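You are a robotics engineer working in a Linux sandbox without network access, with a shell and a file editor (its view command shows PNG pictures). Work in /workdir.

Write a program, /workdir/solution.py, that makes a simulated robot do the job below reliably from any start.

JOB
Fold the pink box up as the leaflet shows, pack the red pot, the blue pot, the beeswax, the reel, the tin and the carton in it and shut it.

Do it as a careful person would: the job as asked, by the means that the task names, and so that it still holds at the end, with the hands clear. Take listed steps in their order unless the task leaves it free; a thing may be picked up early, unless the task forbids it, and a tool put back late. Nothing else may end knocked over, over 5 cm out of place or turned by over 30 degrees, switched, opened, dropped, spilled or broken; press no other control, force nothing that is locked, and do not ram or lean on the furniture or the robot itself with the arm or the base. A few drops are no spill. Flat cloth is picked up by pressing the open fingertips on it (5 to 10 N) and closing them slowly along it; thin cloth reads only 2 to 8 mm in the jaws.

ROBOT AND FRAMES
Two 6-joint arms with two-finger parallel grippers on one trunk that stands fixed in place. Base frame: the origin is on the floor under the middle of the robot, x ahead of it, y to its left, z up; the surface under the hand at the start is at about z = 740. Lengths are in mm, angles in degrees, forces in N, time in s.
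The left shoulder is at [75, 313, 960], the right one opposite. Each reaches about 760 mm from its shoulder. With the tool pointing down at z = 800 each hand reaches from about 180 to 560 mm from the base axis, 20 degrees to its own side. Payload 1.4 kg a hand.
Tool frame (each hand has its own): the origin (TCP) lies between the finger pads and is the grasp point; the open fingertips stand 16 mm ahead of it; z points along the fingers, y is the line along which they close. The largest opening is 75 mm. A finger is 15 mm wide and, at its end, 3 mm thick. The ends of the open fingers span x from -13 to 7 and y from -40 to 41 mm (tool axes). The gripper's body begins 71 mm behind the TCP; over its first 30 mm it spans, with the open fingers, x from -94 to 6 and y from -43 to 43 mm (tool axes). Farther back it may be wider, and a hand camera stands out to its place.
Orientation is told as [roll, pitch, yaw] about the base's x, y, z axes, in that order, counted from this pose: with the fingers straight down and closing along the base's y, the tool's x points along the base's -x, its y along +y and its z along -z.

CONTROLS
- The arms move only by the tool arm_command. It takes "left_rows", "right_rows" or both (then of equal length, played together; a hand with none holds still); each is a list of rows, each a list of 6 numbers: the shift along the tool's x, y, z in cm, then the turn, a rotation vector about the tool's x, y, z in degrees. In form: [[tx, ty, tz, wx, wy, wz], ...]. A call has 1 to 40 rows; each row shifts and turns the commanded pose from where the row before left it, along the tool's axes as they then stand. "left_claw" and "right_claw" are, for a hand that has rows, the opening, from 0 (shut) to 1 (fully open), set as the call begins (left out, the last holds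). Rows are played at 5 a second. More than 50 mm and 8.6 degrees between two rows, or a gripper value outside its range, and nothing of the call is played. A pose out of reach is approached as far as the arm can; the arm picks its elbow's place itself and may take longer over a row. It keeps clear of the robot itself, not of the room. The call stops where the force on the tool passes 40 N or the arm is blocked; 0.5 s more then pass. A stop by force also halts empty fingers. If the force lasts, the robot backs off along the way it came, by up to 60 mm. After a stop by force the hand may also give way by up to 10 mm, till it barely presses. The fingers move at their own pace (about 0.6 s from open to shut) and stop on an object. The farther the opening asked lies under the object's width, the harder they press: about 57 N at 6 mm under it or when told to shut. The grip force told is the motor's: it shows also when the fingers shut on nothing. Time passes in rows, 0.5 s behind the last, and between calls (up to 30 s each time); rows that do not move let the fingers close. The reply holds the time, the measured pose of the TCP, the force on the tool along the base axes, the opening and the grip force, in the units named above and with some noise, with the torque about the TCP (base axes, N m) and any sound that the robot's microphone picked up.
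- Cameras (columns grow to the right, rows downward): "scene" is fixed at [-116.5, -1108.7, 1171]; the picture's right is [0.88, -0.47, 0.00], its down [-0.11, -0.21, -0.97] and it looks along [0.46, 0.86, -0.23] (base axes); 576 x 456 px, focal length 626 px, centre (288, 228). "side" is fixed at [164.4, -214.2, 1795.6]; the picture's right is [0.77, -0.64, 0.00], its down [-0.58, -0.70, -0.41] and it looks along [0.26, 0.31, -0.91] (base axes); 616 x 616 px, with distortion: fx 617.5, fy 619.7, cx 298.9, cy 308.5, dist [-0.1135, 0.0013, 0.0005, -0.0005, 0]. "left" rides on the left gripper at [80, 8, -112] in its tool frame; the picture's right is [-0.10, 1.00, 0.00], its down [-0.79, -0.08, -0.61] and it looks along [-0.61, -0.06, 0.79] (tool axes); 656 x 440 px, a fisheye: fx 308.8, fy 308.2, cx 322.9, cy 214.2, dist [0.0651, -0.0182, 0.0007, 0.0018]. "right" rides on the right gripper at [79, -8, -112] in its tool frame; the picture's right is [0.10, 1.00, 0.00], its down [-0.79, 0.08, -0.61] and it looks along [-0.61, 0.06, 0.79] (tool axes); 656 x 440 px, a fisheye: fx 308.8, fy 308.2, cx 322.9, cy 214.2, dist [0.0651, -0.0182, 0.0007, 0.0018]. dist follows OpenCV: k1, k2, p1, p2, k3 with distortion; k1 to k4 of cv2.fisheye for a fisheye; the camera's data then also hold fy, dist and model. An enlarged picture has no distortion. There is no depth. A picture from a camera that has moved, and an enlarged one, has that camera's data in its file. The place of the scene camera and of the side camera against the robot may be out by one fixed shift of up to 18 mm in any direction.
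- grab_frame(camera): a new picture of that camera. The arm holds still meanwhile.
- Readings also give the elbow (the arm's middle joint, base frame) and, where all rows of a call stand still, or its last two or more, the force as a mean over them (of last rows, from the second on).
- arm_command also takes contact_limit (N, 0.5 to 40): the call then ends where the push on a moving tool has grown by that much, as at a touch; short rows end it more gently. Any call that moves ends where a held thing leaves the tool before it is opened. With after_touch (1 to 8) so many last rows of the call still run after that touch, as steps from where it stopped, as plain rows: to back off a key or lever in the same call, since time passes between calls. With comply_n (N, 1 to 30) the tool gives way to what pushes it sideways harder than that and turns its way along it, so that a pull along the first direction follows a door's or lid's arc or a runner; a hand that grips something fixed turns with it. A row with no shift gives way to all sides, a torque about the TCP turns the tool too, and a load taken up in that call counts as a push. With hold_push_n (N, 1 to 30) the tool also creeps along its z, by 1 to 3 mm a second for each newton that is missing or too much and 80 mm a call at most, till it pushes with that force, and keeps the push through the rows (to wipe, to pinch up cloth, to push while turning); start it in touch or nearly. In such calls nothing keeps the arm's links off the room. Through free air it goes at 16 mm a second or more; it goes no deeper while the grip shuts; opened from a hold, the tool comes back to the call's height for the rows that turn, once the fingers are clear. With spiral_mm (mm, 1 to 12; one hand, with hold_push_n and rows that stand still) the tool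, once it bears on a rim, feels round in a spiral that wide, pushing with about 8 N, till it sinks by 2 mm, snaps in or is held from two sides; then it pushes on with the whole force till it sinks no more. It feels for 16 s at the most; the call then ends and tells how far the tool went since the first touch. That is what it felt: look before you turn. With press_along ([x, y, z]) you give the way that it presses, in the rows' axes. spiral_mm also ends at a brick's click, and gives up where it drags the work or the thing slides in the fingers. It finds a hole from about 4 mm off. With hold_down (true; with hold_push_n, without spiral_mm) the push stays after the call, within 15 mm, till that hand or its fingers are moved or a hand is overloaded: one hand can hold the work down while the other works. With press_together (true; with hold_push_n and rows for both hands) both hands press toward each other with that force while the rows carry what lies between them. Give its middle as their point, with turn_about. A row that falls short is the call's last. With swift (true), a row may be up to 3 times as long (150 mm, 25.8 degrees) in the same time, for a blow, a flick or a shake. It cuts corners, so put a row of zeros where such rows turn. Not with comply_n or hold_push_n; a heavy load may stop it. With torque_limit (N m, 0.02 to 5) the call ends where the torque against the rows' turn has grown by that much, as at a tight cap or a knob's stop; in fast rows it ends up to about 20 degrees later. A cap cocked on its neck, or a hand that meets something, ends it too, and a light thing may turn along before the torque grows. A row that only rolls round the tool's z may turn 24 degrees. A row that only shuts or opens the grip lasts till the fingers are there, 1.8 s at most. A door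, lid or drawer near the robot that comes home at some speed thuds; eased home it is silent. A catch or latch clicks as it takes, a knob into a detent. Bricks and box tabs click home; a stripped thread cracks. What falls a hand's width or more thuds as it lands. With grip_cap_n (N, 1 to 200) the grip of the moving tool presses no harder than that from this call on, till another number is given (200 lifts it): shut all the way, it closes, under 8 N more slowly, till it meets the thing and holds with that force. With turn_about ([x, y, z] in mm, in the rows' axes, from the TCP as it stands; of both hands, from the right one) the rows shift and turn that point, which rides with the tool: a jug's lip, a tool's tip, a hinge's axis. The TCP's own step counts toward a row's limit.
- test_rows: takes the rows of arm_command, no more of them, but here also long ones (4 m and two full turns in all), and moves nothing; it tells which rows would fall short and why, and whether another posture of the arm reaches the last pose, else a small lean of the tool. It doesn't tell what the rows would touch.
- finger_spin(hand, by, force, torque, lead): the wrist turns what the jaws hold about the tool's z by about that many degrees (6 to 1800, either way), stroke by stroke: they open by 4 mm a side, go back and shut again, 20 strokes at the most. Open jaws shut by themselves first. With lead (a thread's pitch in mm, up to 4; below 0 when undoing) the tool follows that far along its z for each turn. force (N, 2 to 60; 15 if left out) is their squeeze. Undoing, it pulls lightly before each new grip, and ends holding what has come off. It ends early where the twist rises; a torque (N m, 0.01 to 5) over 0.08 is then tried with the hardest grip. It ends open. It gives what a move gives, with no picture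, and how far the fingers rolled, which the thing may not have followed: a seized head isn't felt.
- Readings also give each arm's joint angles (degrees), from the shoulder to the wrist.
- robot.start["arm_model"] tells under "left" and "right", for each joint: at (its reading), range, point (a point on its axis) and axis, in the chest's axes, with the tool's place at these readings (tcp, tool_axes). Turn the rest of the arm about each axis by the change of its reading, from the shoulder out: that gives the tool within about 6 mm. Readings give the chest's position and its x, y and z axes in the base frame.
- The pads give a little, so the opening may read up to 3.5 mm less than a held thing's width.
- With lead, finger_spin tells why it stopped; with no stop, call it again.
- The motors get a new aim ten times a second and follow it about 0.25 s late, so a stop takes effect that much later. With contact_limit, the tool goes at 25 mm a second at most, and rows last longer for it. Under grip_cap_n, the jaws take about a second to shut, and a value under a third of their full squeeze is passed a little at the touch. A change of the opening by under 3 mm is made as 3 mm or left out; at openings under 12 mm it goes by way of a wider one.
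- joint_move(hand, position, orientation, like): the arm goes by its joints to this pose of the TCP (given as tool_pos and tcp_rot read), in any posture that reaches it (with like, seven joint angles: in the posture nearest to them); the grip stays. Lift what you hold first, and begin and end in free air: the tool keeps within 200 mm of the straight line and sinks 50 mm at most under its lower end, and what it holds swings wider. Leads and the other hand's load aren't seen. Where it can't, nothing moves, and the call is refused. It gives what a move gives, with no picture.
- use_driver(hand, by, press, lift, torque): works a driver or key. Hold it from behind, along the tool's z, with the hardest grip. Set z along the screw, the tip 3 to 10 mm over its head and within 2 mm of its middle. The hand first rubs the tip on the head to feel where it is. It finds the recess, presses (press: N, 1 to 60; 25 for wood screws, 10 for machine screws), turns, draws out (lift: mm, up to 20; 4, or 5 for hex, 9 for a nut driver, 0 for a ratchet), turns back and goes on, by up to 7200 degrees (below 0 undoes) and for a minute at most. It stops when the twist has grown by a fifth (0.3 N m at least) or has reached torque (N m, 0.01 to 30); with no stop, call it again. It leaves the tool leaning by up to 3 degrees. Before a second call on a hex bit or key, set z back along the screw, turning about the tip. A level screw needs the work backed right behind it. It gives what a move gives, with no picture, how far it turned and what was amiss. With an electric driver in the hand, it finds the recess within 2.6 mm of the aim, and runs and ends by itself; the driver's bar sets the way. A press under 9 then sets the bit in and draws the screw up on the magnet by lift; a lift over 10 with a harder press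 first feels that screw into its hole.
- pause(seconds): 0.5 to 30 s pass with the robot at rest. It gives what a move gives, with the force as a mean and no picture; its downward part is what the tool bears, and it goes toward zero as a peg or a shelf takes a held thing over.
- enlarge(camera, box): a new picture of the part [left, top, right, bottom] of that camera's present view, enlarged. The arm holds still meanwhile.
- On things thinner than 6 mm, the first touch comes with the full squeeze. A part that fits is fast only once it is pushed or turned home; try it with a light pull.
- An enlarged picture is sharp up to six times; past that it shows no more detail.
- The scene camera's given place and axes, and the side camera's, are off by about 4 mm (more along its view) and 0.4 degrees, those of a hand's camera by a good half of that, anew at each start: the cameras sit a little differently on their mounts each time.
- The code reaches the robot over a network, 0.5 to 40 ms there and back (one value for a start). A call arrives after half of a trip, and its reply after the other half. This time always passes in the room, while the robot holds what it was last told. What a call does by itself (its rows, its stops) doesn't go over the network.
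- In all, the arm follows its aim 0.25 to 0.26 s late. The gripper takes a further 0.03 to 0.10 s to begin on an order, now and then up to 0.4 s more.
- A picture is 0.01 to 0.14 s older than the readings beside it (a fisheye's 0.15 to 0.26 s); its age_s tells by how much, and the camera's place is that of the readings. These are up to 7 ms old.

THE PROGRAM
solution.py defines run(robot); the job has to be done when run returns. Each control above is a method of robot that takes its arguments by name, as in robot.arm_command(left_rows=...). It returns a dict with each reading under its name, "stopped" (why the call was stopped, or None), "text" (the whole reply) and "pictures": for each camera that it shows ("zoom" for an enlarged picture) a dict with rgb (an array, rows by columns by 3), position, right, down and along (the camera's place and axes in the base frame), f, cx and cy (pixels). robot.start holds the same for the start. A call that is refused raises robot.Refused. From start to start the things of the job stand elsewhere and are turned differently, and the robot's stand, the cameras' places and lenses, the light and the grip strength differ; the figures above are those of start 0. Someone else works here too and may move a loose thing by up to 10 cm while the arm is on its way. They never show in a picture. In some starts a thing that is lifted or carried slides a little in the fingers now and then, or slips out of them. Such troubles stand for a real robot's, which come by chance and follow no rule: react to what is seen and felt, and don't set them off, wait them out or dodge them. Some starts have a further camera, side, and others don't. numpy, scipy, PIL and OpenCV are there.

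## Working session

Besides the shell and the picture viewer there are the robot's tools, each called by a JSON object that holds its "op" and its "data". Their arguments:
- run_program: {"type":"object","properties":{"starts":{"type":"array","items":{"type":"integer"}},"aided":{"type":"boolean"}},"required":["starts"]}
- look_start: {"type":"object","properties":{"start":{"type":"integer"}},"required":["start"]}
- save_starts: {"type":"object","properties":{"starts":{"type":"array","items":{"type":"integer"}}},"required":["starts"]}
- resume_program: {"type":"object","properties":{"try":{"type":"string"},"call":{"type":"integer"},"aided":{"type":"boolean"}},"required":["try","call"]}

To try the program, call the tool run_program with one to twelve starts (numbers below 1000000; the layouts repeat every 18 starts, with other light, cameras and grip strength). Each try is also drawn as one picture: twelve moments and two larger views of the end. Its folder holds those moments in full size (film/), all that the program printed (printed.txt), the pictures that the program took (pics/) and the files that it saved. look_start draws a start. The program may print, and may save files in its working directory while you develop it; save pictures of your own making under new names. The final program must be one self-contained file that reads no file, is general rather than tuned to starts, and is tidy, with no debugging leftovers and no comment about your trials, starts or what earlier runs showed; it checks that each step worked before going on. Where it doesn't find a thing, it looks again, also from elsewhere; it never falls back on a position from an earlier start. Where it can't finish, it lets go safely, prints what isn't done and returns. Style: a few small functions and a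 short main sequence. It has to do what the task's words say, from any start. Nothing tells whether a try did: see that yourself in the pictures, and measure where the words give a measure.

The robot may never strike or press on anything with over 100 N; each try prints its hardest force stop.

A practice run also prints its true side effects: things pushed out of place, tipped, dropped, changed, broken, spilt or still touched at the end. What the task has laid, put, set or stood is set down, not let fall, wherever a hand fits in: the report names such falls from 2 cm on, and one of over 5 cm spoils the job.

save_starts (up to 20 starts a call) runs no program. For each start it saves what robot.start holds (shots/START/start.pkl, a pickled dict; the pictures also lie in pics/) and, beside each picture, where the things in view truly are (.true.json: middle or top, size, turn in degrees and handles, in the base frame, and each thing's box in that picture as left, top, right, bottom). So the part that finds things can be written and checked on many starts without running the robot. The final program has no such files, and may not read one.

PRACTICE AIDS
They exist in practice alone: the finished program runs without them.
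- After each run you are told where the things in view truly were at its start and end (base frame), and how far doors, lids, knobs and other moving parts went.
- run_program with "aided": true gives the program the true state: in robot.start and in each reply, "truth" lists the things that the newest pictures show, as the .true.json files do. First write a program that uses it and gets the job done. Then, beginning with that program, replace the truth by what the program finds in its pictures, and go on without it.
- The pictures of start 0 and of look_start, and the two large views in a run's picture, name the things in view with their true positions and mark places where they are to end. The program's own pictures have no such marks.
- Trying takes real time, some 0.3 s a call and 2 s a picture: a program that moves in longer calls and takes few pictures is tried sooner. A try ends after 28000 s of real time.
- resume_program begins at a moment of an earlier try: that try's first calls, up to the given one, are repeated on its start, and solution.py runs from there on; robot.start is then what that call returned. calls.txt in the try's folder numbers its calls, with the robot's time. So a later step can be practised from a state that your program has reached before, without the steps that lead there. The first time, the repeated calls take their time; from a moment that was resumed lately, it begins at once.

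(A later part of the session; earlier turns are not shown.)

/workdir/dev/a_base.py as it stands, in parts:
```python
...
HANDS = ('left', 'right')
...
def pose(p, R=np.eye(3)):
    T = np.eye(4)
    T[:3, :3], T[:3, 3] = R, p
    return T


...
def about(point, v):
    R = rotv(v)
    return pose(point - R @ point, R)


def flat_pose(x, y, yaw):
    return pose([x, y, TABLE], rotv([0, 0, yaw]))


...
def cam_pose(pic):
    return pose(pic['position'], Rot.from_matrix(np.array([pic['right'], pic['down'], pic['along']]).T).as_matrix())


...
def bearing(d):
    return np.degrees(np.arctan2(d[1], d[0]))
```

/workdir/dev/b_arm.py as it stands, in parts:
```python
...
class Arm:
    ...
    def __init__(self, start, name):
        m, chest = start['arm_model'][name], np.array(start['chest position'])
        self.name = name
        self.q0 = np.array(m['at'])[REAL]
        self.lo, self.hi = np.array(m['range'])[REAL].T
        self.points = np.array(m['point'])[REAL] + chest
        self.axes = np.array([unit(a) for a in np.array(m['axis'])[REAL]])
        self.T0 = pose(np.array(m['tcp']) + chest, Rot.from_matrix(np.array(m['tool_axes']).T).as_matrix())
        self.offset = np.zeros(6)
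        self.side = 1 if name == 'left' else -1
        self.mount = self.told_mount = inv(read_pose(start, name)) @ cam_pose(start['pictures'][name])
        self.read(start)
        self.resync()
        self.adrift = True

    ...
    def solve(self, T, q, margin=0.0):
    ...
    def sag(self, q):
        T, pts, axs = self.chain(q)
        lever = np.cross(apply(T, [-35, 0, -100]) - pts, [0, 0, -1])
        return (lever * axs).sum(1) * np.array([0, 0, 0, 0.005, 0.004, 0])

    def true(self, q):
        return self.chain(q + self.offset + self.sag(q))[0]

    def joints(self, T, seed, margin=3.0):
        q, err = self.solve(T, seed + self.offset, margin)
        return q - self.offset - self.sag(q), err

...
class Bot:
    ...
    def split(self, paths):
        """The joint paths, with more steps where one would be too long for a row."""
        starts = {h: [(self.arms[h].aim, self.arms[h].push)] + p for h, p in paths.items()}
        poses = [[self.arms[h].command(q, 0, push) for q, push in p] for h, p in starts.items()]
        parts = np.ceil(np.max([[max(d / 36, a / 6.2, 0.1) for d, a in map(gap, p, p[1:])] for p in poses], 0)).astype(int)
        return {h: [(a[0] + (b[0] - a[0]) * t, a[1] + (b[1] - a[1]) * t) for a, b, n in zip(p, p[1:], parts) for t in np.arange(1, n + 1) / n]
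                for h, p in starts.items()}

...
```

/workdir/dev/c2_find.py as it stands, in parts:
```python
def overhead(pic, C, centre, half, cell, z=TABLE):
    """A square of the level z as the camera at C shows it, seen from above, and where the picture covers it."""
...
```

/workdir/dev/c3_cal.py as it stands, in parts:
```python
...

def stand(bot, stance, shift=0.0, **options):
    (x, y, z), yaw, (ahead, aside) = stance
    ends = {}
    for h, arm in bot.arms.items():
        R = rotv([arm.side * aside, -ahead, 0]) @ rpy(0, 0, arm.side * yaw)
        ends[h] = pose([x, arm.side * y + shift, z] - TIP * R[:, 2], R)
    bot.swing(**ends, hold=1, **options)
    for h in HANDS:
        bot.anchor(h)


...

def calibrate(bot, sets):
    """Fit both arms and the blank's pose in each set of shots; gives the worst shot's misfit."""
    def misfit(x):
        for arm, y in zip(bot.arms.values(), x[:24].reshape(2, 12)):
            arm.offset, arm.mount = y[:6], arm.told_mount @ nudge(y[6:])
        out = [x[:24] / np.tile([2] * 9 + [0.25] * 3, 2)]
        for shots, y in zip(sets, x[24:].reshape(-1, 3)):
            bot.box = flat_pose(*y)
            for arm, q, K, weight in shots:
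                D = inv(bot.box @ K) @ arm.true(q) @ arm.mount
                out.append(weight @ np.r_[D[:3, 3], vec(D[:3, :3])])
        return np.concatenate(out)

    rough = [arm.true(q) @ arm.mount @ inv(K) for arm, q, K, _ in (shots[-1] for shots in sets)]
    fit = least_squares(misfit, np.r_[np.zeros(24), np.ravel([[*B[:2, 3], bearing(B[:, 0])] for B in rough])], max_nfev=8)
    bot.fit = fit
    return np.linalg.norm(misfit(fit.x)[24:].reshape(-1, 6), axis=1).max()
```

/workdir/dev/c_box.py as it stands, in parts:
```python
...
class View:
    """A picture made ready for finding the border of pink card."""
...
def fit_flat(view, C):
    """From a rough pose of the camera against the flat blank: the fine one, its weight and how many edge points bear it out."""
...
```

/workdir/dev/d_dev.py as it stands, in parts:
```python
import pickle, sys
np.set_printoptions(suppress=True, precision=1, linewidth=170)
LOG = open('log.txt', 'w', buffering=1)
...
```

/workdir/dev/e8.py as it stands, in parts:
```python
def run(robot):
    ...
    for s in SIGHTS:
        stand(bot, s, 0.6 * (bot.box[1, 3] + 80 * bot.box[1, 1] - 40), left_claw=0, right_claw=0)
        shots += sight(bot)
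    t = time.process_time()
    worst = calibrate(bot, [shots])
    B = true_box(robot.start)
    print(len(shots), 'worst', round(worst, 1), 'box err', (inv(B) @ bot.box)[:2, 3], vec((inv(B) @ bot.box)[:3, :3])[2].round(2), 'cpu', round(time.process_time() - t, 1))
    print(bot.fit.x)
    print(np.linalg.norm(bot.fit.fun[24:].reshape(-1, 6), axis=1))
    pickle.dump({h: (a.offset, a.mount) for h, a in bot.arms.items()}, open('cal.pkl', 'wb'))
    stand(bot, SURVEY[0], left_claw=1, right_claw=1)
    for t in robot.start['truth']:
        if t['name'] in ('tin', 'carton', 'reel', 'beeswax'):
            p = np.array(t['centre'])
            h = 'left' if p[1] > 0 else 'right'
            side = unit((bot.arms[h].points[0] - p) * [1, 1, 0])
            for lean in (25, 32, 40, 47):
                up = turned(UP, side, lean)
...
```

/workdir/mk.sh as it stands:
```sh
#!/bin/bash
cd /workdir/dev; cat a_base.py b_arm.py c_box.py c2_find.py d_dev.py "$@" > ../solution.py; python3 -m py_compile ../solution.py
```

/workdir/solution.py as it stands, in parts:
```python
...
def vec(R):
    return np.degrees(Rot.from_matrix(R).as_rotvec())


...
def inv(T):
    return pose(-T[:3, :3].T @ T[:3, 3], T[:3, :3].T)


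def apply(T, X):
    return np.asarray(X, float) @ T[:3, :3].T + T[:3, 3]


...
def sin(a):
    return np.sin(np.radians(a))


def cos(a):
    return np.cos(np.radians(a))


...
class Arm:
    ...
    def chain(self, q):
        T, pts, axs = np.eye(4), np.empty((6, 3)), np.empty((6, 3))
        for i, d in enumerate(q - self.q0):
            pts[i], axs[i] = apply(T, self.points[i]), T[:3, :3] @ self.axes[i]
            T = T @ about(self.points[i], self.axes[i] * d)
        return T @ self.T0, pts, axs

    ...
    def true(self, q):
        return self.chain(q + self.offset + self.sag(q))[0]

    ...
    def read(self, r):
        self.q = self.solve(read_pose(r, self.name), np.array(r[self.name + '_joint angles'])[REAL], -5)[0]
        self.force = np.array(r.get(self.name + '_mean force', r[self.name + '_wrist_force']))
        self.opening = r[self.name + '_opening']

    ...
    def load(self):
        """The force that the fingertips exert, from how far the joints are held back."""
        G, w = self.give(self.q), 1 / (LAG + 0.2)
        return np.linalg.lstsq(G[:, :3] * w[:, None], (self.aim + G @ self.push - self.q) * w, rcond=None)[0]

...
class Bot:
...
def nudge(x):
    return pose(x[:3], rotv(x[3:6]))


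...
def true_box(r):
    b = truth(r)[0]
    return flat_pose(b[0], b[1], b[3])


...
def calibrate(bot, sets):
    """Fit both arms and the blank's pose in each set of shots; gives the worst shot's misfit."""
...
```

```bash
cd /workdir; tail -n 20 runs/064*/log.txt; ls runs | tail -4
```

```text
==> runs/064_start0/log.txt <==
14 worst 2.7 box err [-3.7  4.9] 0.79 cpu 1.6
[ -0.8   0.1   0.3   1.4   0.5   1.8  -0.9  -0.1  -3.3   0.1  -0.1  -0.1   0.4  -0.2   0.4  -0.8  -1.3  -2.5  -0.5  -0.8  -1.    0.2   0.1   0.  381.9 -19.5   5.8]
[2.  2.7 1.3 1.  1.5 1.7 1.1 1.6 2.1 1.5 1.4 1.4 1.  1.3]

==> runs/064_start17/log.txt <==
13 worst 2.7 box err [13.4 13.4] 3.34 cpu 1.3
[  -3.3    0.5    1.1    4.4    0.1    0.1   -1.2    1.    -1.1    0.2   -0.     0.     3.8   -0.6    0.1   -2.4    0.7   -0.8    0.2   -0.6   -2.7    0.1    0.1    0.
  355.8 -251.3   27.3]
[2.7 0.8 1.9 2.  0.7 1.8 1.3 1.9 1.8 2.1 1.3 2.5 1.5]

==> runs/064_start8/log.txt <==
13 worst 3.4 box err [ 7.1 -4.8] -0.97 cpu 1.1
[  1.3  -0.4  -0.1  -2.3   0.5  -1.3   3.    0.8   0.9   0.    0.3   0.1  -0.1   0.5  -0.6  -1.    1.8  -0.7   1.7   1.1   1.2  -0.1   0.   -0.1 331.7 171.2   7. ]
[2.1 3.4 1.5 1.6 2.1 1.5 1.7 1.3 2.  2.2 2.5 1.5 2. ]
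063_start7
064_start0
064_start17
064_start8
```

```bash
cd /workdir && cat > dev/off.py <<'E'
import pickle, json, sys, glob, builtins, os
os.chdir('/tmp')
exec(open('/workdir/solution.py').read())
print = builtins.print
def start(n): return pickle.load(open(f'/workdir/shots/{n}/start.pkl','rb'))
def things(n):
    out={}
    for f in glob.glob(f'/workdir/shots/{n}/pics/*.true.json'):
        d=json.load(open(f))
        for t in (d if isinstance(d,list) else d.get('things',d)): out.setdefault(t['name'],t)
    return out
def kept(run,tag=''):
    return [dict(pickle.load(open(f,'rb')),file=f) for f in sorted(glob.glob(f'/workdir/runs/{run}/k[0-9]*{tag}.pkl'))]
def offbot(s):
    class R: start=s
    return Bot(R)
def hand_points(w=0):
    P=[]
    for s in (1,-1):
        for x,t,z in ((5.5,1.7,16),(-5.5,1.7,16),(6,5,0),(-15,5,0),(6,6.5,-10),(-26,6.5,-10),(6,15,-34),(-48,15,-34),(6,24,-52),(-94,10,-55)):
            P.append((x,s*(w/2+t),z))
        P+=[(x,s*43,z) for x in (8,-94,-45) for z in (-71,-88)]
    P+=[(-44+29*np.cos(a),29*np.sin(a),z) for a in np.arange(8)*np.pi/4 for z in (-110,-150,-195)]
    P+=[(88+a,b,-118+c) for a in (-16,16) for b in (-22,22) for c in (-16,16)]
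    return np.array(P,float)
def body(arm,q,w=0):
    """points with radii"""
    T,p,x=arm.chain(q)
    H=apply(T,hand_points(w))
    S=[(p[2]+t*(p[3]-p[2]),32) for t in np.linspace(0,1,7)]+[(p[4],35),(p[3],38)]
    return np.vstack([np.c_[H,np.zeros(len(H))],[[*a,r] for a,r in S]])
def plate_gap(S):
    d=np.c_[S[:,0]-170, np.abs(S[:,1])-425, np.maximum(S[:,2]-885,0*S[:,2]-1e3)]
    out=np.linalg.norm(np.maximum(d,0),axis=1)+np.minimum(d.max(1),0)
    return (out-S[:,3]).min()
E
cat > /tmp/v3.py <<'E'
exec(open('/workdir/dev/off.py').read())
np.set_printoptions(precision=2)
for n in (0,8,17):
    run=f'064_start{n}'; s=pickle.load(open(f'/workdir/runs/{run}/start.pkl','rb')); bot=offbot(s); B=true_box(s)
    K=kept(run,'cal'); print([k['good'] for k in K])
    shots=[(bot.arms[k['h']],k['q'],k['K'],k['weight']) for k in K if k['good']>80]
    calibrate(bot,[shots]); f=bot.fit
    print(n,f.cost,f.nfev,f.status,'sd',np.sqrt(np.diag(np.linalg.inv(f.jac.T@f.jac))))
    def mis(x):
        for arm, y in zip(bot.arms.values(), x[:24].reshape(2, 12)):
            arm.offset, arm.mount = y[:6], arm.told_mount @ nudge(y[6:])
        out = [x[:24] / np.tile([2] * 9 + [0.25] * 3, 2)]
        for arm, q, K, weight in shots:
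            D = inv(B @ K) @ arm.true(q) @ arm.mount
            out.append(weight @ np.r_[D[:3, 3], vec(D[:3, :3])])
        return np.concatenate(out)
    g=least_squares(mis,np.zeros(24)); print('  fixed',g.cost,g.x)
E
python3 /tmp/v3.py
```

```text
[250, 341, 200, 189, 322, 328, 227, 277, 204, 197, 247, 321, 247, 299]
0 22.214450963618667 7 4 sd [0.23 0.32 0.43 0.31 0.16 0.29 0.91 0.91 0.89 0.14 0.18 0.21 0.21 0.3  0.44 0.32 0.16 0.29 0.87 0.9  0.9  0.14 0.18 0.21 0.86 1.52 0.17]
  fixed 51.2502374471778 [-0.47  1.16 -1.44  1.93  0.61  1.49 -0.49 -1.01 -2.33 -0.08 -0.21 -0.17 -0.37 -0.18  0.37 -0.83 -1.25 -2.53 -0.49 -0.88 -1.03  0.15  0.07  0.03]
[413, 175, 21, 103, 298, 395, 234, 303, 201, 141, 232, 463, 221, 267]
8 31.386724375166594 7 3 sd [0.27 0.32 0.37 0.28 0.18 0.31 0.92 0.9  0.81 0.17 0.19 0.22 0.19 0.31 0.52 0.37 0.19 0.3  0.93 0.99 0.89 0.15 0.19 0.22 1.1  1.39 0.19]
  fixed 59.611016888426704 [ 0.81 -1.36  1.41 -2.27  0.51 -0.86  3.31  1.61 -1.09  0.06  0.45  0.23  0.83  0.38 -0.45 -1.08  1.85 -0.74  1.6   1.1   1.2  -0.11  0.01 -0.08]
[180, 379, 114, 68, 286, 359, 240, 200, 131, 194, 223, 234, 113, 260]
17 29.652424848629526 8 4 sd [0.26 0.33 0.59 0.4  0.21 0.3  0.96 1.18 0.88 0.17 0.19 0.22 0.3  0.39 0.47 0.26 0.16 0.31 0.89 0.85 0.94 0.14 0.19 0.22 2.03 1.81 0.26]
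  fixed 170.36854582144744 [-2.28  3.45 -4.13  6.02  0.59 -1.82 -2.61  1.8  -0.91  0.25 -0.54 -0.27  0.64 -1.75  1.7  -2.41  0.7  -0.63  0.67 -0.47 -4.38  0.04 -0.06 -0.08]
```

```bash
cd /workdir && cat > /tmp/v4.py <<'E'
exec(open('/workdir/dev/off.py').read())
np.set_printoptions(precision=2)
D=[]
for n in (0,8,17):
    run=f'064_start{n}'; s=pickle.load(open(f'/workdir/runs/{run}/start.pkl','rb')); bot=offbot(s); B=true_box(s)
    for h in HANDS: D.append((n,h,bot.arms[h],B,[k for k in kept(run,'cal') if k['good']>80 and k['h']==h]))
print(D[0][2].points, D[0][2].axes, D[1][2].points)
def fit(tag,nx,sig,model):
    tot=0; print(tag)
    for n,h,arm,B,K in D:
        def mis(x):
            arm.offset, arm.mount = x[:6], arm.told_mount @ nudge(x[6:12])
            out=[x[:12]/([2]*9+[.25]*3), x[12:]/sig]
            for k in K:
                E=inv(B@k['K'])@model(arm,k['q'],x[12:],B,k['K'])
                out.append(k['weight']@np.r_[E[:3,3],vec(E[:3,:3])])
            return np.concatenate(out)
        g=least_squares(mis,np.zeros(12+nx)); tot+=g.cost
        print('  ',n,h,round(g.cost,1),g.x[:9],g.x[12:])
    print('  total',round(tot))
fit('plain',0,1,lambda a,q,x,B,K:a.true(q)@a.mount)
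fit('base shift',3,10,lambda a,q,x,B,K:pose(x)@a.true(q)@a.mount)
fit('base tilt',2,2,lambda a,q,x,B,K:about(a.points[0],[*x,0])@a.true(q)@a.mount)
fit('scale',1,3,lambda a,q,x,B,K:pose(-B[:3,:3]@(K[:3,3]-[0,70,0])*x[0]/100)@a.true(q)@a.mount)
def sg(a,q,x,B,K):
    T,p,ax=a.chain(q); lever=(np.cross(apply(T,[-35,0,-100])-p,[0,0,-1])*ax).sum(1)
    return a.true(q+lever*np.r_[0,x,0]/1000)@a.mount
fit('sag',4,5,sg)
fit('gain',6,2,lambda a,q,x,B,K:a.true(q+(q-[0,45,85,50,90,0])*x/100)@a.mount)
E
python3 /tmp/v4.py
```

```text
[[  60.   300.   919.1]
 [  75.2  313.   960. ]
 [ 157.7  383.4 1200.7]
 [ 349.5  547.2 1193.7]
 [ 380.2  573.4 1120.2]
 [ 350.2  548.4 1084.4]] [[ 0.    0.   -1.  ]
 [-0.65  0.76  0.  ]
 [-0.65  0.76  0.  ]
 [-0.65  0.76  0.  ]
 [ 0.76  0.65  0.01]
 [-0.   -0.02  1.  ]] [[  60.  -300.   919.1]
 [  77.6 -309.5  960. ]
 [  99.1 -321.1 1222.9]
 [ 320.2 -440.8 1243.3]
 [ 355.5 -459.9 1169.6]
 [ 320.8 -441.6 1134. ]]
plain
   0 left 39.7 [-0.47  1.16 -1.44  1.93  0.61  1.49 -0.49 -1.01 -2.33] []
   0 right 11.6 [-0.37 -0.18  0.37 -0.83 -1.25 -2.53 -0.49 -0.88 -1.03] []
   8 left 40.8 [ 0.81 -1.36  1.41 -2.27  0.51 -0.86  3.31  1.61 -1.09] []
   8 right 18.8 [ 0.83  0.38 -0.45 -1.08  1.85 -0.74  1.6   1.1   1.2 ] []
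   17 left 153.5 [-2.28  3.45 -4.13  6.02  0.59 -1.82 -2.61  1.8  -0.91] []
   17 right 16.9 [ 0.64 -1.75  1.7  -2.41  0.7  -0.63  0.67 -0.47 -4.38] []
  total 281
base shift
   0 left 10.7 [ 0.05  0.24  0.12  1.43  0.43  1.9  -1.07 -0.27 -3.11] [8.27 0.83 0.5 ]
   0 right 10.8 [-0.25  0.16  0.14 -0.87 -1.29 -2.43 -0.24 -1.31 -0.63] [-0.08 -1.35  1.76]
   8 left 10.9 [ 0.11 -0.24  0.14 -2.66  0.61 -1.51  2.89 -0.03  1.08] [-9.42 -2.91  2.32]
   8 right 16.2 [ 0.64  0.37  0.51 -1.97  1.89 -0.89  1.32  0.19  1.46] [-0.12  2.89  4.88]
   17 left 22.8 [ 0.04  0.63  0.97  4.44  0.12  0.07 -1.34  0.99 -1.02] [25.34 -1.07  0.34]
   17 right 5.6 [ 0.57 -0.05  0.1  -2.82  0.72 -0.69  0.4  -1.68 -1.43] [-10.22  -1.29   3.96]
  total 77
base tilt
   0 left 22.6 [-0.44  1.45 -1.1   1.56  0.04  1.58 -0.21 -1.45 -2.14] [ 0.51 -0.89]
   0 right 6.4 [-0.31  0.23  0.58 -1.07 -1.47 -2.44 -0.74 -1.18 -0.79] [-0.03 -0.66]
   8 left 34.3 [ 0.88 -0.69  1.58 -2.55  1.13 -0.93  2.86  2.07 -0.83] [-0.83 -0.53]
   8 right 7.2 [ 1.04  1.11  0.19 -1.73  1.83 -0.62  0.95  1.35  1.55] [ 0.52 -1.02]
   17 left 93.5 [-1.7   3.9  -3.31  5.47 -0.11 -1.38 -0.57  1.36 -1.37] [ 0.62 -2.33]
   17 right 14.4 [ 0.67  0.05  1.58 -2.51  1.02 -0.67  0.78 -0.3  -3.85] [ 0.6  -1.52]
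  total 179
scale
   0 left 36.2 [-0.54  0.87 -1.22  1.9   0.64  1.44 -0.4  -1.01 -3.18] [0.71]
   0 right 11.1 [-0.32 -0.04  0.25 -0.81 -1.27 -2.49 -0.43 -0.86 -0.73] [-0.28]
   8 left 32.2 [ 0.91 -1.37  1.82 -2.78  0.46 -0.76  2.97  1.69  0.82] [-1.34]
   8 right 18.2 [ 0.77  0.18 -0.22 -1.15  1.86 -0.79  1.53  1.04  0.9 ] [0.34]
   17 left 148.8 [-2.5   2.89 -3.49  5.85  0.6  -1.98 -2.42  1.53 -1.58] [1.04]
   17 right 15.3 [ 0.76 -1.6   1.96 -2.84  0.67 -0.52  0.5   0.05 -3.43] [-0.88]
  total 262
sag
   0 left 37.6 [-0.43  1.88 -1.38  1.99  0.6   1.53 -0.51 -1.41 -2.51] [-2.01 -0.85  2.33  1.  ]
   0 right 10.8 [-0.37 -0.74  0.66 -0.71 -1.22 -2.52 -0.48 -0.98 -0.81] [ 1.7  -1.55  0.05 -0.03]
   8 left 37.6 [ 0.76 -2.46  1.68 -2.37  0.55 -0.92  3.35  1.96 -0.52] [ 3.28 -0.26 -2.31 -3.43]
   8 right 17.3 [ 0.84 -0.24  0.02 -0.99  1.89 -0.74  1.64  1.12  1.25] [ 1.55 -2.06 -0.52 -1.07]
   17 left 146.7 [-2.23  3.69 -2.59  6.18  0.59 -1.81 -2.48  1.44 -1.38] [-0.13 -7.76  9.3  -5.62]
   17 right 9.8 [ 0.59 -3.56  2.39 -2.3   0.74 -0.67  0.5  -0.32 -2.76] [ 5.08 -1.84 -2.61 -0.29]
  total 260
gain
   0 left 24.9 [-0.09  1.15 -1.81  1.93  0.49  1.4   0.15 -0.83 -2.99] [-1.27 -0.81  0.79  0.07 -0.29 -0.54]
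   0 right 10.4 [-0.31  0.04  0.24 -0.69 -1.23 -2.5  -0.65 -1.07 -0.73] [-0.13  0.99  0.26  0.04 -0.12 -0.01]
   8 left 28.5 [ 0.68 -0.76  1.9  -2.89  0.61 -1.05  3.33  2.51 -0.71] [ 1.34  3.15  0.65  1.11  1.01 -0.25]
   8 right 15.2 [ 1.13  0.53 -0.4  -1.17  1.91 -0.66  1.05  1.5   0.82] [-0.47  1.24  0.6   0.35  0.37  0.09]
   17 left 123.9 [-1.39  3.82 -4.68  6.27  0.46 -1.66 -1.92  1.29 -1.73] [-1.67  1.1   1.36 -1.26  1.18 -0.62]
   17 right 8.4 [ 0.59 -1.12  2.02 -2.43  0.73 -0.67  0.37  0.06 -2.53] [-0.31  3.26  0.34  0.6  -0.09  0.05]
  total 211
```

```bash
cd /workdir && cat dev/cal1.py | head -40; python3 - <<'E'
import pickle
d=pickle.load(open('/workdir/runs/005_start0/cal.pkl','rb')); print(type(d),len(d)); 
x=d[1] if not isinstance(d,dict) else d
print(type(x)); print(x.keys() if isinstance(x,dict) else [type(i) for i in x][:5])
E
```

```text
import sys; sys.path.insert(0,'/workdir/dev')
from fit0 import *
np.set_printoptions(suppress=True,precision=2,linewidth=160)
for fn in sys.argv[1:]:
  st,res=pickle.load(open(fn,'rb'))
  for h,T,r,pic,B,C,d in res:
    ks=[k for k in r if not any(k.startswith(x) for x in ('left_','right_','chest','truth','text','time','stopped')) and 'allow' not in k]
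    if ks or r['stopped']: print(h,T[:3,3],r['stopped'],{k:r[k] for k in ks})
  for H in HANDS:
    ch=Chain(st['arm_model'][H],np.array(st['chest position']))
    D=[x for x in res if x[0]==H]
    Q=np.array([np.array(x[2][H+'_joint angles'])[[0,1,3,4,5,6]] for x in D])
    print(H,'fk err',np.array([gap(ch.fk(q)[0],read_pose(x[2],H)) for q,x in zip(Q,D)]).max(0))
    def grav(q):
        T,J,pts=ch.fk(q); ax=J[3:].T
        com=[(pts[1]+pts[2])/2,(pts[2]+pts[3])/2,pts[3],pts[4],apply(T,[-35,0,-100])]; m=[1.3,1.0,.45,.4,.7]
        return np.array([sum(m[j]*9.81*np.cross(com[j]-pts[i],[0,0,-1])@ax[i]/1000 for j in range(max(i-1,0),5)) for i in range(6)])
    G=np.array([grav(q) for q in Q])
    dirn=np.array([np.clip((ch.ik(x[1],q)[0]-q)/0.15,-1,1) for q,x in zip(Q,D)])
    for name in ['off','off+comp','off+comp+sign','off+comp+dir','all']:
        def f(x,full=False):
            out=[]
            for q,g,s,dd in zip(Q,G,dirn,D):
                dq=x[:6].copy()
                if name!='off': dq+=x[12:18]*g
                if 'sign' in name or name=='all': dq+=x[18:24]*np.tanh(g/0.05)
                if 'dir' in name or name=='all': dq+=x[24:30]*s
                M=read_pose(dd[2],H); X=inv(M)@camT(dd[3])
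                P=ch.fk(q+dq)[0]@inv(ch.fk(q)[0])@M
                Tt=pose([x[30],x[31],0],np.eye(3))@dd[4]@pose([0,0,0],rotv([0,0,x[32]]))@dd[5]@inv(X@pose(x[6:9],rotv(x[9:12])))
                out.append(np.r_[Tt[:3,3]-P[:3,3],3*vec(Tt[:3,:3]@P[:3,:3].T)])
            out=np.array(out)
            if full: return out
            return np.r_[out.ravel(),x[:6]*.1,x[6:9]/4,x[9:12]*1.5,x[12:30]*.2,x[30:]*2]
        s=least_squares(f,np.zeros(33),loss='soft_l1'); o=f(s.x,True)
        print(name,'rms',np.sqrt((o**2).mean(0))/[1,1,1,3,3,3])
        if name in('all',): print(' off',s.x[:6],'cam',s.x[6:12],'\n comp',s.x[12:18],'sign',s.x[18:24],'dir',s.x[24:30],s.x[30:])
<class 'tuple'> 2
<class 'list'>
[<class 'tuple'>, <class 'tuple'>, <class 'tuple'>, <class 'tuple'>, <class 'tuple'>]
```

```bash
cd /workdir && cat > /tmp/v5.py <<'E'
exec(open('/workdir/dev/off.py').read())
np.set_printoptions(precision=2)
D=[]
for n in (0,5):
    s,res=pickle.load(open(f'/workdir/runs/005_start{n}/cal.pkl','rb')); bot=offbot(s); B=true_box(s) if 'truth' in s else res[0][4]
    for h in HANDS:
        arm=bot.arms[h]; K=[]
        for hh,T,r,pic,_,C,d in res:
            if hh==h:
                arm.read(r); k,w,good=fit_flat(View(pic),C)
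                if good>80: K.append(dict(q=arm.q,K=k,weight=w))
        D.append((n,h,arm,B,K))
def fit(tag,nx,sig,model):
    tot=0; print(tag)
    for n,h,arm,B,K in D:
        def mis(x,raw=False):
            arm.offset, arm.mount = x[:6], arm.told_mount @ nudge(x[6:12])
            out=[x[:12]/([2]*9+[.25]*3), x[12:]/sig]; R=[]
            for k in K:
                E=inv(B@k['K'])@model(arm,k['q'],x[12:],B,k['K'])
                R.append(np.r_[E[:3,3],vec(E[:3,:3])]); out.append(k['weight']@R[-1])
            return np.sqrt((np.array(R)**2).mean(0)) if raw else np.concatenate(out)
        g=least_squares(mis,np.zeros(12+nx)); tot+=g.cost
        print('  ',n,h,len(K),round(g.cost,1),g.x[:9],g.x[12:],mis(g.x,True))
    print('  total',round(tot))
fit('plain',0,1,lambda a,q,x,B,K:a.true(q)@a.mount)
fit('base shift',3,10,lambda a,q,x,B,K:pose(x)@a.true(q)@a.mount)
def sg(a,q,x,B,K):
    T,p,ax=a.chain(q); lever=(np.cross(apply(T,[-35,0,-100])-p,[0,0,-1])*ax).sum(1)
    return pose(x[:3])@a.true(q+lever*np.r_[0,x[3:],0]/1000)@a.mount
fit('shift+sag',7,np.r_[10,10,10,5,5,5,5],sg)
fit('shift+tilt',5,np.r_[10,10,10,2,2],lambda a,q,x,B,K:pose(x[:3])@about(a.points[0],[*x[3:],0])@a.true(q)@a.mount)
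E
python3 /tmp/v5.py
```

```text
Traceback (most recent call last):
  File "/tmp/v5.py", line 8, in <module>
    for hh,T,r,pic,_,C,d in res:
        ^^^^^^^^^^^^^^^^
ValueError: not enough values to unpack (expected 7, got 4)
```

```bash
cd /workdir && python3 - <<'E'
s=open('/tmp/v5.py').read()
s=s.replace("B=true_box(s) if 'truth' in s else res[0][4]","t=things(n)['pink box']; B=flat_pose(*t['centre'][:2],t['yaw'])")
s=s.replace("for hh,T,r,pic,_,C,d in res:","for hh,T,r,pic in res:")
s=s.replace("k,w,good=fit_flat(View(pic),C)","k,w,good=fit_flat(View(pic),inv(B)@cam_pose(pic))")
open('/tmp/v5.py','w').write(s)
E
python3 /tmp/v5.py
```

```text
plain
   0 left 24 260.5 [-0.37  1.01 -1.05  1.49  0.14  1.3  -0.29  0.83 -2.25] [] [3.24 2.7  2.33 0.36 0.29 0.24]
   0 right 24 71.2 [-0.3  -0.02  0.72 -1.   -1.31 -2.56 -0.42 -0.26 -0.5 ] [] [1.53 1.14 0.89 0.24 0.26 0.22]
   5 left 24 128.4 [-0.3   1.27 -1.79  2.22  1.65  0.95 -0.66 -0.62  3.53] [] [1.36 1.9  0.98 0.28 0.17 0.26]
   5 right 24 107.0 [-1.24  0.38  0.3   0.51 -0.39  1.95  0.65  4.62 -4.2 ] [] [1.32 1.13 0.84 0.22 0.26 0.2 ]
  total 567
base shift
   0 left 24 115.1 [ 0.41 -0.11  1.44  0.76  0.04  2.09  0.13 -0.   -2.56] [11.27 -1.78  1.66] [2.74 2.2  2.38 0.48 0.41 0.29]
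   0 right 24 60.4 [-0.35  0.31  0.12 -0.9  -1.22 -2.61 -0.74 -0.1  -0.17] [-2.59 -1.15  0.11] [1.08 0.76 0.83 0.18 0.22 0.18]
   5 left 24 40.8 [ 0.38 -0.07  0.24  1.84  1.38  1.61 -1.74 -0.06  2.08] [10.43 -1.14 -2.52] [1.06 0.76 0.71 0.13 0.22 0.22]
   5 right 24 60.8 [-0.57  0.05  1.26  0.21 -0.54  2.54  0.39  3.55 -4.3 ] [ 7.22 -0.83  1.92] [1.19 0.79 0.76 0.24 0.25 0.19]
  total 277
shift+sag
   0 left 24 104.0 [ 0.41 -3.05  3.04  1.1   0.03  2.06 -0.06  0.15 -2.39] [13.17 -3.56 -3.43  4.24 -3.62  1.16  4.  ] [2.45 2.21 2.21 0.47 0.37 0.29]
   0 right 24 52.0 [-0.37 -1.85  0.93 -0.47 -1.21 -2.64 -0.87 -0.54  0.78] [-1.39  0.03 -3.61  2.97 -1.64  3.02  5.04] [1.08 0.8  0.81 0.18 0.23 0.16]
   5 left 24 39.8 [ 0.41 -0.9   0.75  1.99  1.38  1.64 -1.74 -0.24  2.45] [11.08 -1.57 -3.63  1.27 -1.51  1.6   2.9 ] [0.98 0.73 0.69 0.12 0.22 0.21]
   5 right 24 57.3 [-0.57 -1.08  1.78  0.48 -0.48  2.53  0.23  2.96 -3.47] [ 7.53 -0.19  0.38  1.63 -1.66  3.43  5.07] [1.12 0.76 0.77 0.23 0.24 0.18]
  total 253
shift+tilt
   0 left 24 82.7 [ 0.3   1.58  0.9   0.92 -0.36  1.96  0.17  0.96 -3.19] [ 9.22 -1.92 -0.84 -0.47 -1.59] [2.01 1.74 1.59 0.33 0.29 0.23]
   0 right 24 47.1 [-0.27  1.12 -0.12 -0.76 -1.59 -2.48 -1.08  0.09 -0.34] [-2.63 -1.82 -1.4   0.15 -0.95] [0.79 0.66 0.68 0.15 0.18 0.19]
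   5 left 24 39.4 [ 0.37  0.14  0.15  1.92  1.24  1.61 -1.63  0.16  1.96] [10.18 -1.12 -3.32 -0.02 -0.3 ] [0.98 0.77 0.63 0.14 0.2  0.22]
   5 right 24 48.9 [-0.46  1.05  0.91  0.41 -0.9   2.69  0.31  4.14 -4.45] [ 7.2  -1.82 -0.1   0.37 -1.01] [0.95 0.71 0.61 0.19 0.18 0.22]
  total 218
```

```bash
cd /workdir && python3 - <<'E'
s=open('/tmp/v5.py').read()
s=s[:s.index("fit('plain'")]
s=s.replace("print('  ',n,h,len(K)","0 and print('  ',n,h,len(K)").replace("tot=0; print(tag)","tot=0; X=[]").replace("tot+=g.cost","tot+=g.cost; X.append(np.r_[g.x,g.cost])").replace("print('  total',round(tot))","print(tag,round(tot),np.array(X)[:,-1].round(),np.sqrt((np.array(X)**2).mean(0))[:-1].round(1))")
s+='''
for n in (0,8,17):
    run=f'064_start{n}'; s=pickle.load(open(f'/workdir/runs/{run}/start.pkl','rb')); bot=offbot(s); B=true_box(s)
    for h in HANDS: D.append((n,h,bot.arms[h],B,[k for k in kept(run,'cal') if k['good']>80 and k['h']==h]))
def mk(c,tilt=0):
    def sg(a,q,x,B,K):
        T,p,ax=a.chain(q); lever=(np.cross(apply(T,[-35,0,-100])-p,[0,0,-1])*ax).sum(1)
        return pose(x[:3])@about(a.points[0],[0,tilt,0])@a.true(q+lever*np.r_[0,c,0]/1000)@a.mount
    return sg
for c,t in (((0,0,0,0),0),((0,0,2,4),0),((0,0,2,8),0),((2,0,2,5),0),((2,-2,2,5),0),((0,0,0,0),-.7),((0,0,2,4),-.7),((2,0,2,4),-.7)):
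    fit(f'{c} {t}',3,10,mk(c,t))
'''
open('/tmp/v6.py','w').write(s)
E
python3 /tmp/v6.py
```

```text
(0, 0, 0, 0) 0 354 [115.  60.  41.  61.  11.  11.  11.  16.  23.   6.] [ 0.4  0.3  0.7  2.2  1.   1.8  1.3  1.4  2.1  0.1  0.1  0.1 10.9  1.7  2.5]
(0, 0, 2, 4) 0 351 [115.  58.  40.  59.  11.  11.  11.  17.  23.   6.] [ 0.4  0.3  0.7  2.1  1.   1.8  1.3  1.4  2.   0.1  0.1  0.1 10.9  1.6  2.9]
(0, 0, 2, 8) 0 355 [114.  58.  41.  58.  11.  12.  12.  18.  24.   7.] [ 0.4  0.3  0.7  2.1  1.   1.8  1.3  1.5  2.   0.1  0.1  0.1 11.   1.6  3.2]
(2, 0, 2, 5) 0 342 [109.  52.  42.  58.  13.  12.  11.  18.  22.   6.] [ 0.4  1.1  0.9  2.1  1.   1.8  1.4  1.4  2.   0.1  0.1  0.1 11.   1.8  2.3]
(2, -2, 2, 5) 0 334 [107.  53.  39.  57.  11.  11.  12.  16.  23.   6.] [ 0.4  1.1  1.3  2.1  1.   1.8  1.3  1.4  2.   0.1  0.1  0.1 11.1  1.9  2.2]
(0, 0, 0, 0) -0.7 277 [91. 48. 43. 50.  8.  6.  8.  6. 13.  5.] [ 0.4  0.6  0.6  2.2  1.   1.8  1.2  1.4  2.2  0.1  0.1  0.1 10.4  1.8  2. ]
(0, 0, 2, 4) -0.7 270 [89. 45. 41. 48.  7.  6.  9.  7. 12.  5.] [ 0.4  0.6  0.6  2.2  1.   1.8  1.3  1.3  1.9  0.1  0.1  0.1 10.4  1.8  1.9]
(2, 0, 2, 4) -0.7 262 [83. 42. 42. 49.  9.  6.  8.  7. 12.  5.] [ 0.4  0.6  0.8  2.1  1.   1.8  1.3  1.3  1.9  0.1  0.1  0.1 10.4  1.9  2.2]
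```

```bash
cd /workdir && python3 - <<'E'
s=open('dev/b_arm.py').read()
s=s.replace("""        self.offset = np.zeros(6)
""","""        self.offset, self.seat = np.zeros(6), np.eye(4)
""")
s=s.replace("return self.chain(q + self.offset + self.sag(q))[0]","return self.seat @ self.chain(q + self.offset + self.sag(q))[0]")
s=s.replace("q, err = self.solve(T, seed + self.offset, margin)","q, err = self.solve(inv(self.seat) @ T, seed + self.offset, margin)")
s=s.replace("[0, 0, 0, 0.005, 0.004, 0]","[0, 0, 0, 0.006, 0.007, 0]")
open('dev/b_arm.py','w').write(s)
s=open('dev/c3_cal.py').read()
s=s[:s.index('def calibrate')]+'''def calibrate(bot, sets):
    """Fit both arms and the blank's pose in each set of shots; gives the worst shot's misfit."""
    def misfit(x):
        for arm, y in zip(bot.arms.values(), x[:36].reshape(2, 18)):
            arm.offset, arm.mount = y[:6], arm.told_mount @ nudge(y[6:12])
            arm.seat = pose(y[12:15]) @ about(arm.points[0], y[15:])
        out = [x[:36] / np.tile(DOUBT, 2)]
        for shots, y in zip(sets, x[36:].reshape(-1, 3)):
            bot.box = flat_pose(*y)
            for arm, q, K, weight in shots:
                D = inv(bot.box @ K) @ arm.true(q) @ arm.mount
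                out.append(weight @ np.r_[D[:3, 3], vec(D[:3, :3])])
        return np.concatenate(out)

    rough = [arm.true(q) @ arm.mount @ inv(K) for arm, q, K, _ in (shots[-1] for shots in sets)]
    fit = least_squares(misfit, np.r_[np.zeros(36), np.ravel([[*B[:2, 3], bearing(B[:, 0])] for B in rough])], x_scale='jac', max_nfev=8)
    bot.fit = fit
    return np.linalg.norm(misfit(fit.x)[36:].reshape(-1, 6), axis=1).max()
'''
s=s.replace("""

def stand(""","""# How far joints, camera mount and the arm's seat may be from what is told.
DOUBT = [0.6, 0.8, 0.8, 2.5, 1.5, 2.5, 2, 2, 2, 0.25, 0.25, 0.25, 10, 3, 3, 0.5, 0.8, 0.1]


def stand(""",1)
open('dev/c3_cal.py','w').write(s)
s=open('dev/e8.py').read()
s=s.replace("fun[24:]","fun[36:]").replace("(a.offset, a.mount)","(a.offset, a.mount, a.seat)")
open('dev/e8.py','w').write(s)
E
./mk.sh c3_cal.py e8.py; cat > /tmp/v3.py <<'E'
exec(open('/workdir/dev/off.py').read())
np.set_printoptions(precision=1)
for n in (0,8,17):
    run=f'064_start{n}'; s=pickle.load(open(f'/workdir/runs/{run}/start.pkl','rb')); bot=offbot(s); B=true_box(s)
    K=kept(run,'cal')
    shots=[(bot.arms[k['h']],k['q'],k['K'],k['weight']) for k in K if k['good']>80]
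    w=calibrate(bot,[shots]); f=bot.fit
    print(n,w,f.cost,f.nfev,(inv(B)@bot.box)[:2,3],bearing((inv(B)@bot.box)[:,0])); print(f.x[:36].reshape(2,18))
E
python3 /tmp/v3.py
```

```text
0 2.0537150084278335 13.367049753230237 6 [-2.9  1.6] 0.21274837088575865
[[-0.2  0.5  0.1  1.4  0.3  1.9 -0.8 -0.5 -2.7  0.1 -0.1 -0.   3.   0.8 -0.6  0.  -0.5  0. ]
 [-0.1  0.3  0.2 -0.8 -1.5 -2.4 -0.6 -1.5 -0.3  0.2  0.   0.  -3.  -0.8 -0.4 -0.1 -0.7 -0. ]]
8 1.7671865438188 15.546923689289626 8 [ 6.9 -2.2] -0.25080012726234696
[[ 0.4  0.3  0.1 -2.6  0.7 -1.4  3.   0.2  1.4  0.   0.2  0.1 -2.6 -2.4  0.8 -0.1 -0.7 -0. ]
 [ 0.3  0.6  0.4 -1.8  1.6 -0.9  1.   0.7  1.8 -0.   0.  -0.   2.6  2.4  0.3  0.1 -1.   0. ]]
17 1.5864083935524054 16.831441481170987 6 [-5.1  3.9] 0.07339232027767167
[[ -0.1   0.9   0.6   4.8  -0.1   0.1  -0.7   0.6  -0.9   0.1  -0.    0.   15.7  -0.3  -1.8   0.2  -1.1   0. ]
 [  0.5   0.2   0.1  -2.6   0.7  -0.8   0.4  -1.4  -1.6   0.1   0.1   0.  -15.7   0.3   2.5   0.1  -0.5   0. ]]
```

```bash
cd /workdir && cat > km.py <<'E'
import sys,glob,pickle,numpy as np
from PIL import Image
fs=[]
for a in sys.argv[2:]:
    run,sel=a.split(':')
    for k in sel.split(','):
        fs+=sorted(glob.glob(f'/workdir/runs/{run}*/k{int(k):03d}_*.pkl' if k.isdigit() else f'/workdir/runs/{run}*/k*_{k}.pkl'))
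w=int(sys.argv[1]); ims=[Image.fromarray(pickle.load(open(f,'rb'))['pic']['rgb']) for f in fs]; ims=[i.resize((w,int(i.height*w/i.width))) for i in ims]
c=min(len(ims),1650//w); h=max(i.height for i in ims)
W=Image.new('RGB',(w*c,h*((len(ims)+c-1)//c)))
for k,i in enumerate(ims): W.paste(i,(w*(k%c),h*(k//c)))
W.save('/workdir/pics/m1.png'); print([f.split('/')[-1][:-4] for f in fs])
E
python3 km.py 540 064_start0:3,4,15 064_start17:3,4,16 064_start8:3,4,17
```

```text
['k003_cal', 'k004_cal', 'k015_item', 'k003_cal', 'k004_cal', 'k016_item', 'k003_cal', 'k004_cal', 'k017_item']
```

View /workdir/pics/m1.png

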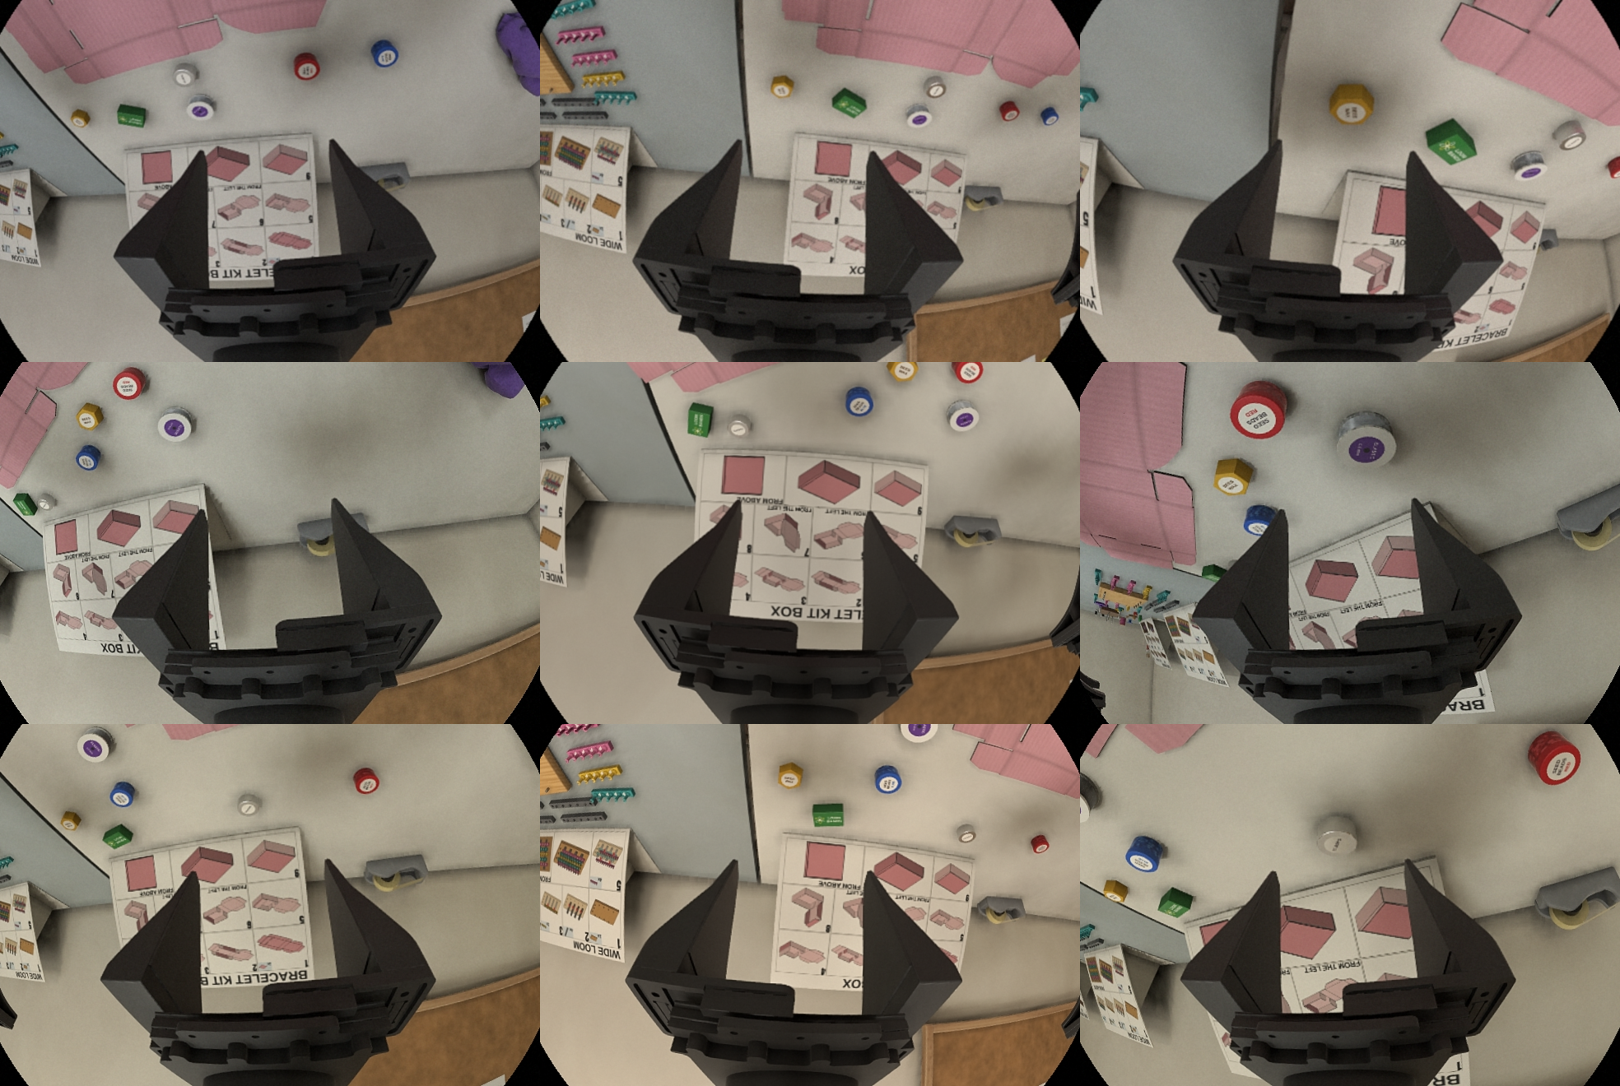

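```bash
cd /workdir && cat > /tmp/v7.py <<'E'
exec(open('/workdir/dev/off.py').read())
G=('red pot','blue pot','beeswax','reel','tin','carton')
V_=[(n,'start',p,C,np.eye(4)) for n,h,p,C in pickle.load(open('/tmp/startviews.pkl','rb'))]
for d in sorted(glob.glob('/workdir/runs/06[45]_start*')):
    run=d.split('/')[-1]; n=int(run.split('start')[1])
    s=pickle.load(open(f'{d}/start.pkl','rb')); bot=offbot(s); B=true_box(s)
    calibrate(bot,[[(bot.arms[k['h']],k['q'],k['K'],k['weight']) for k in kept(run,'cal') if k['good']>80]])
    for i,k in enumerate(kept(run)):
        a=bot.arms[k['h']]
        if i>1: V_.append((n,k.get('name','survey' if i<4 else 'cal'),k['pic'],B@inv(bot.box)@a.true(k['q'])@a.mount,None))
pickle.dump(V_,open('/tmp/views.pkl','wb'))
rows=[]
for n,tag,p,C,_ in V_:
    if tag in('tin','survey'):
        T=things(n)
        rows.append(np.vstack([overhead(p,C,T[g]['centre'],44,0.5,T[g]['foot_top_z'][1])[1] for g in G[2:]]))
        if tag=='survey':
            for g,r in zip(G,(16,16,15.5,9,15,0)):
                X,rgb=overhead(p,C,T[g]['centre'],20,1,T[g]['foot_top_z'][1]); rr=np.linalg.norm(X[...,:2]-T[g]['centre'][:2],axis=2)
                c=np.median(rgb[abs(rr-r)<(1.5 if r else 12)],0); print(g[:4],(c/(c.mean()+8)).round(2),end=' ')
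            print()
cv2.imwrite('/workdir/pics/m1.png',np.hstack(rows)[...,::-1].astype(np.uint8))
E
sed -i 's/precision=1,/precision=2,/' dev/d_dev.py; ./mk.sh c3_cal.py e8.py; python3 /tmp/v7.py
```

```text
red  [1.63 0.51 0.48] blue [0.51 0.77 1.4 ] bees [1.14 0.99 0.69] reel [0.92 0.63 1.2 ] tin [0.98 0.95 0.91] cart [0.79 1.21 0.74] 
red  [1.32 0.75 0.66] blue [0.83 0.87 1.08] bees [1.25 1.01 0.55] reel [0.96 0.67 1.13] tin [1.05 0.93 0.82] cart [0.81 1.21 0.74] 
red  [1.64 0.55 0.55] blue [0.56 0.81 1.34] bees [1.27 1.07 0.47] reel [0.92 0.62 1.21] tin [0.98 0.97 0.89] cart [0.81 1.23 0.75] 
red  [1.75 0.5  0.48] blue [0.55 0.79 1.35] bees [1.3  1.04 0.46] reel [0.96 0.61 1.17] tin [1.02 0.96 0.86] cart [0.81 1.26 0.69] 
red  [1.79 0.48 0.41] blue [0.57 0.82 1.36] bees [1.25 1.01 0.53] reel [0.96 0.62 1.17] tin [1.02 0.97 0.85] cart [0.82 1.25 0.67] 
red  [1.2  0.87 0.77] blue [0.57 0.81 1.37] bees [1.35 1.01 0.45] reel [0.99 0.59 1.18] tin [1.08 0.95 0.79] cart [0.85 1.24 0.68] 
```

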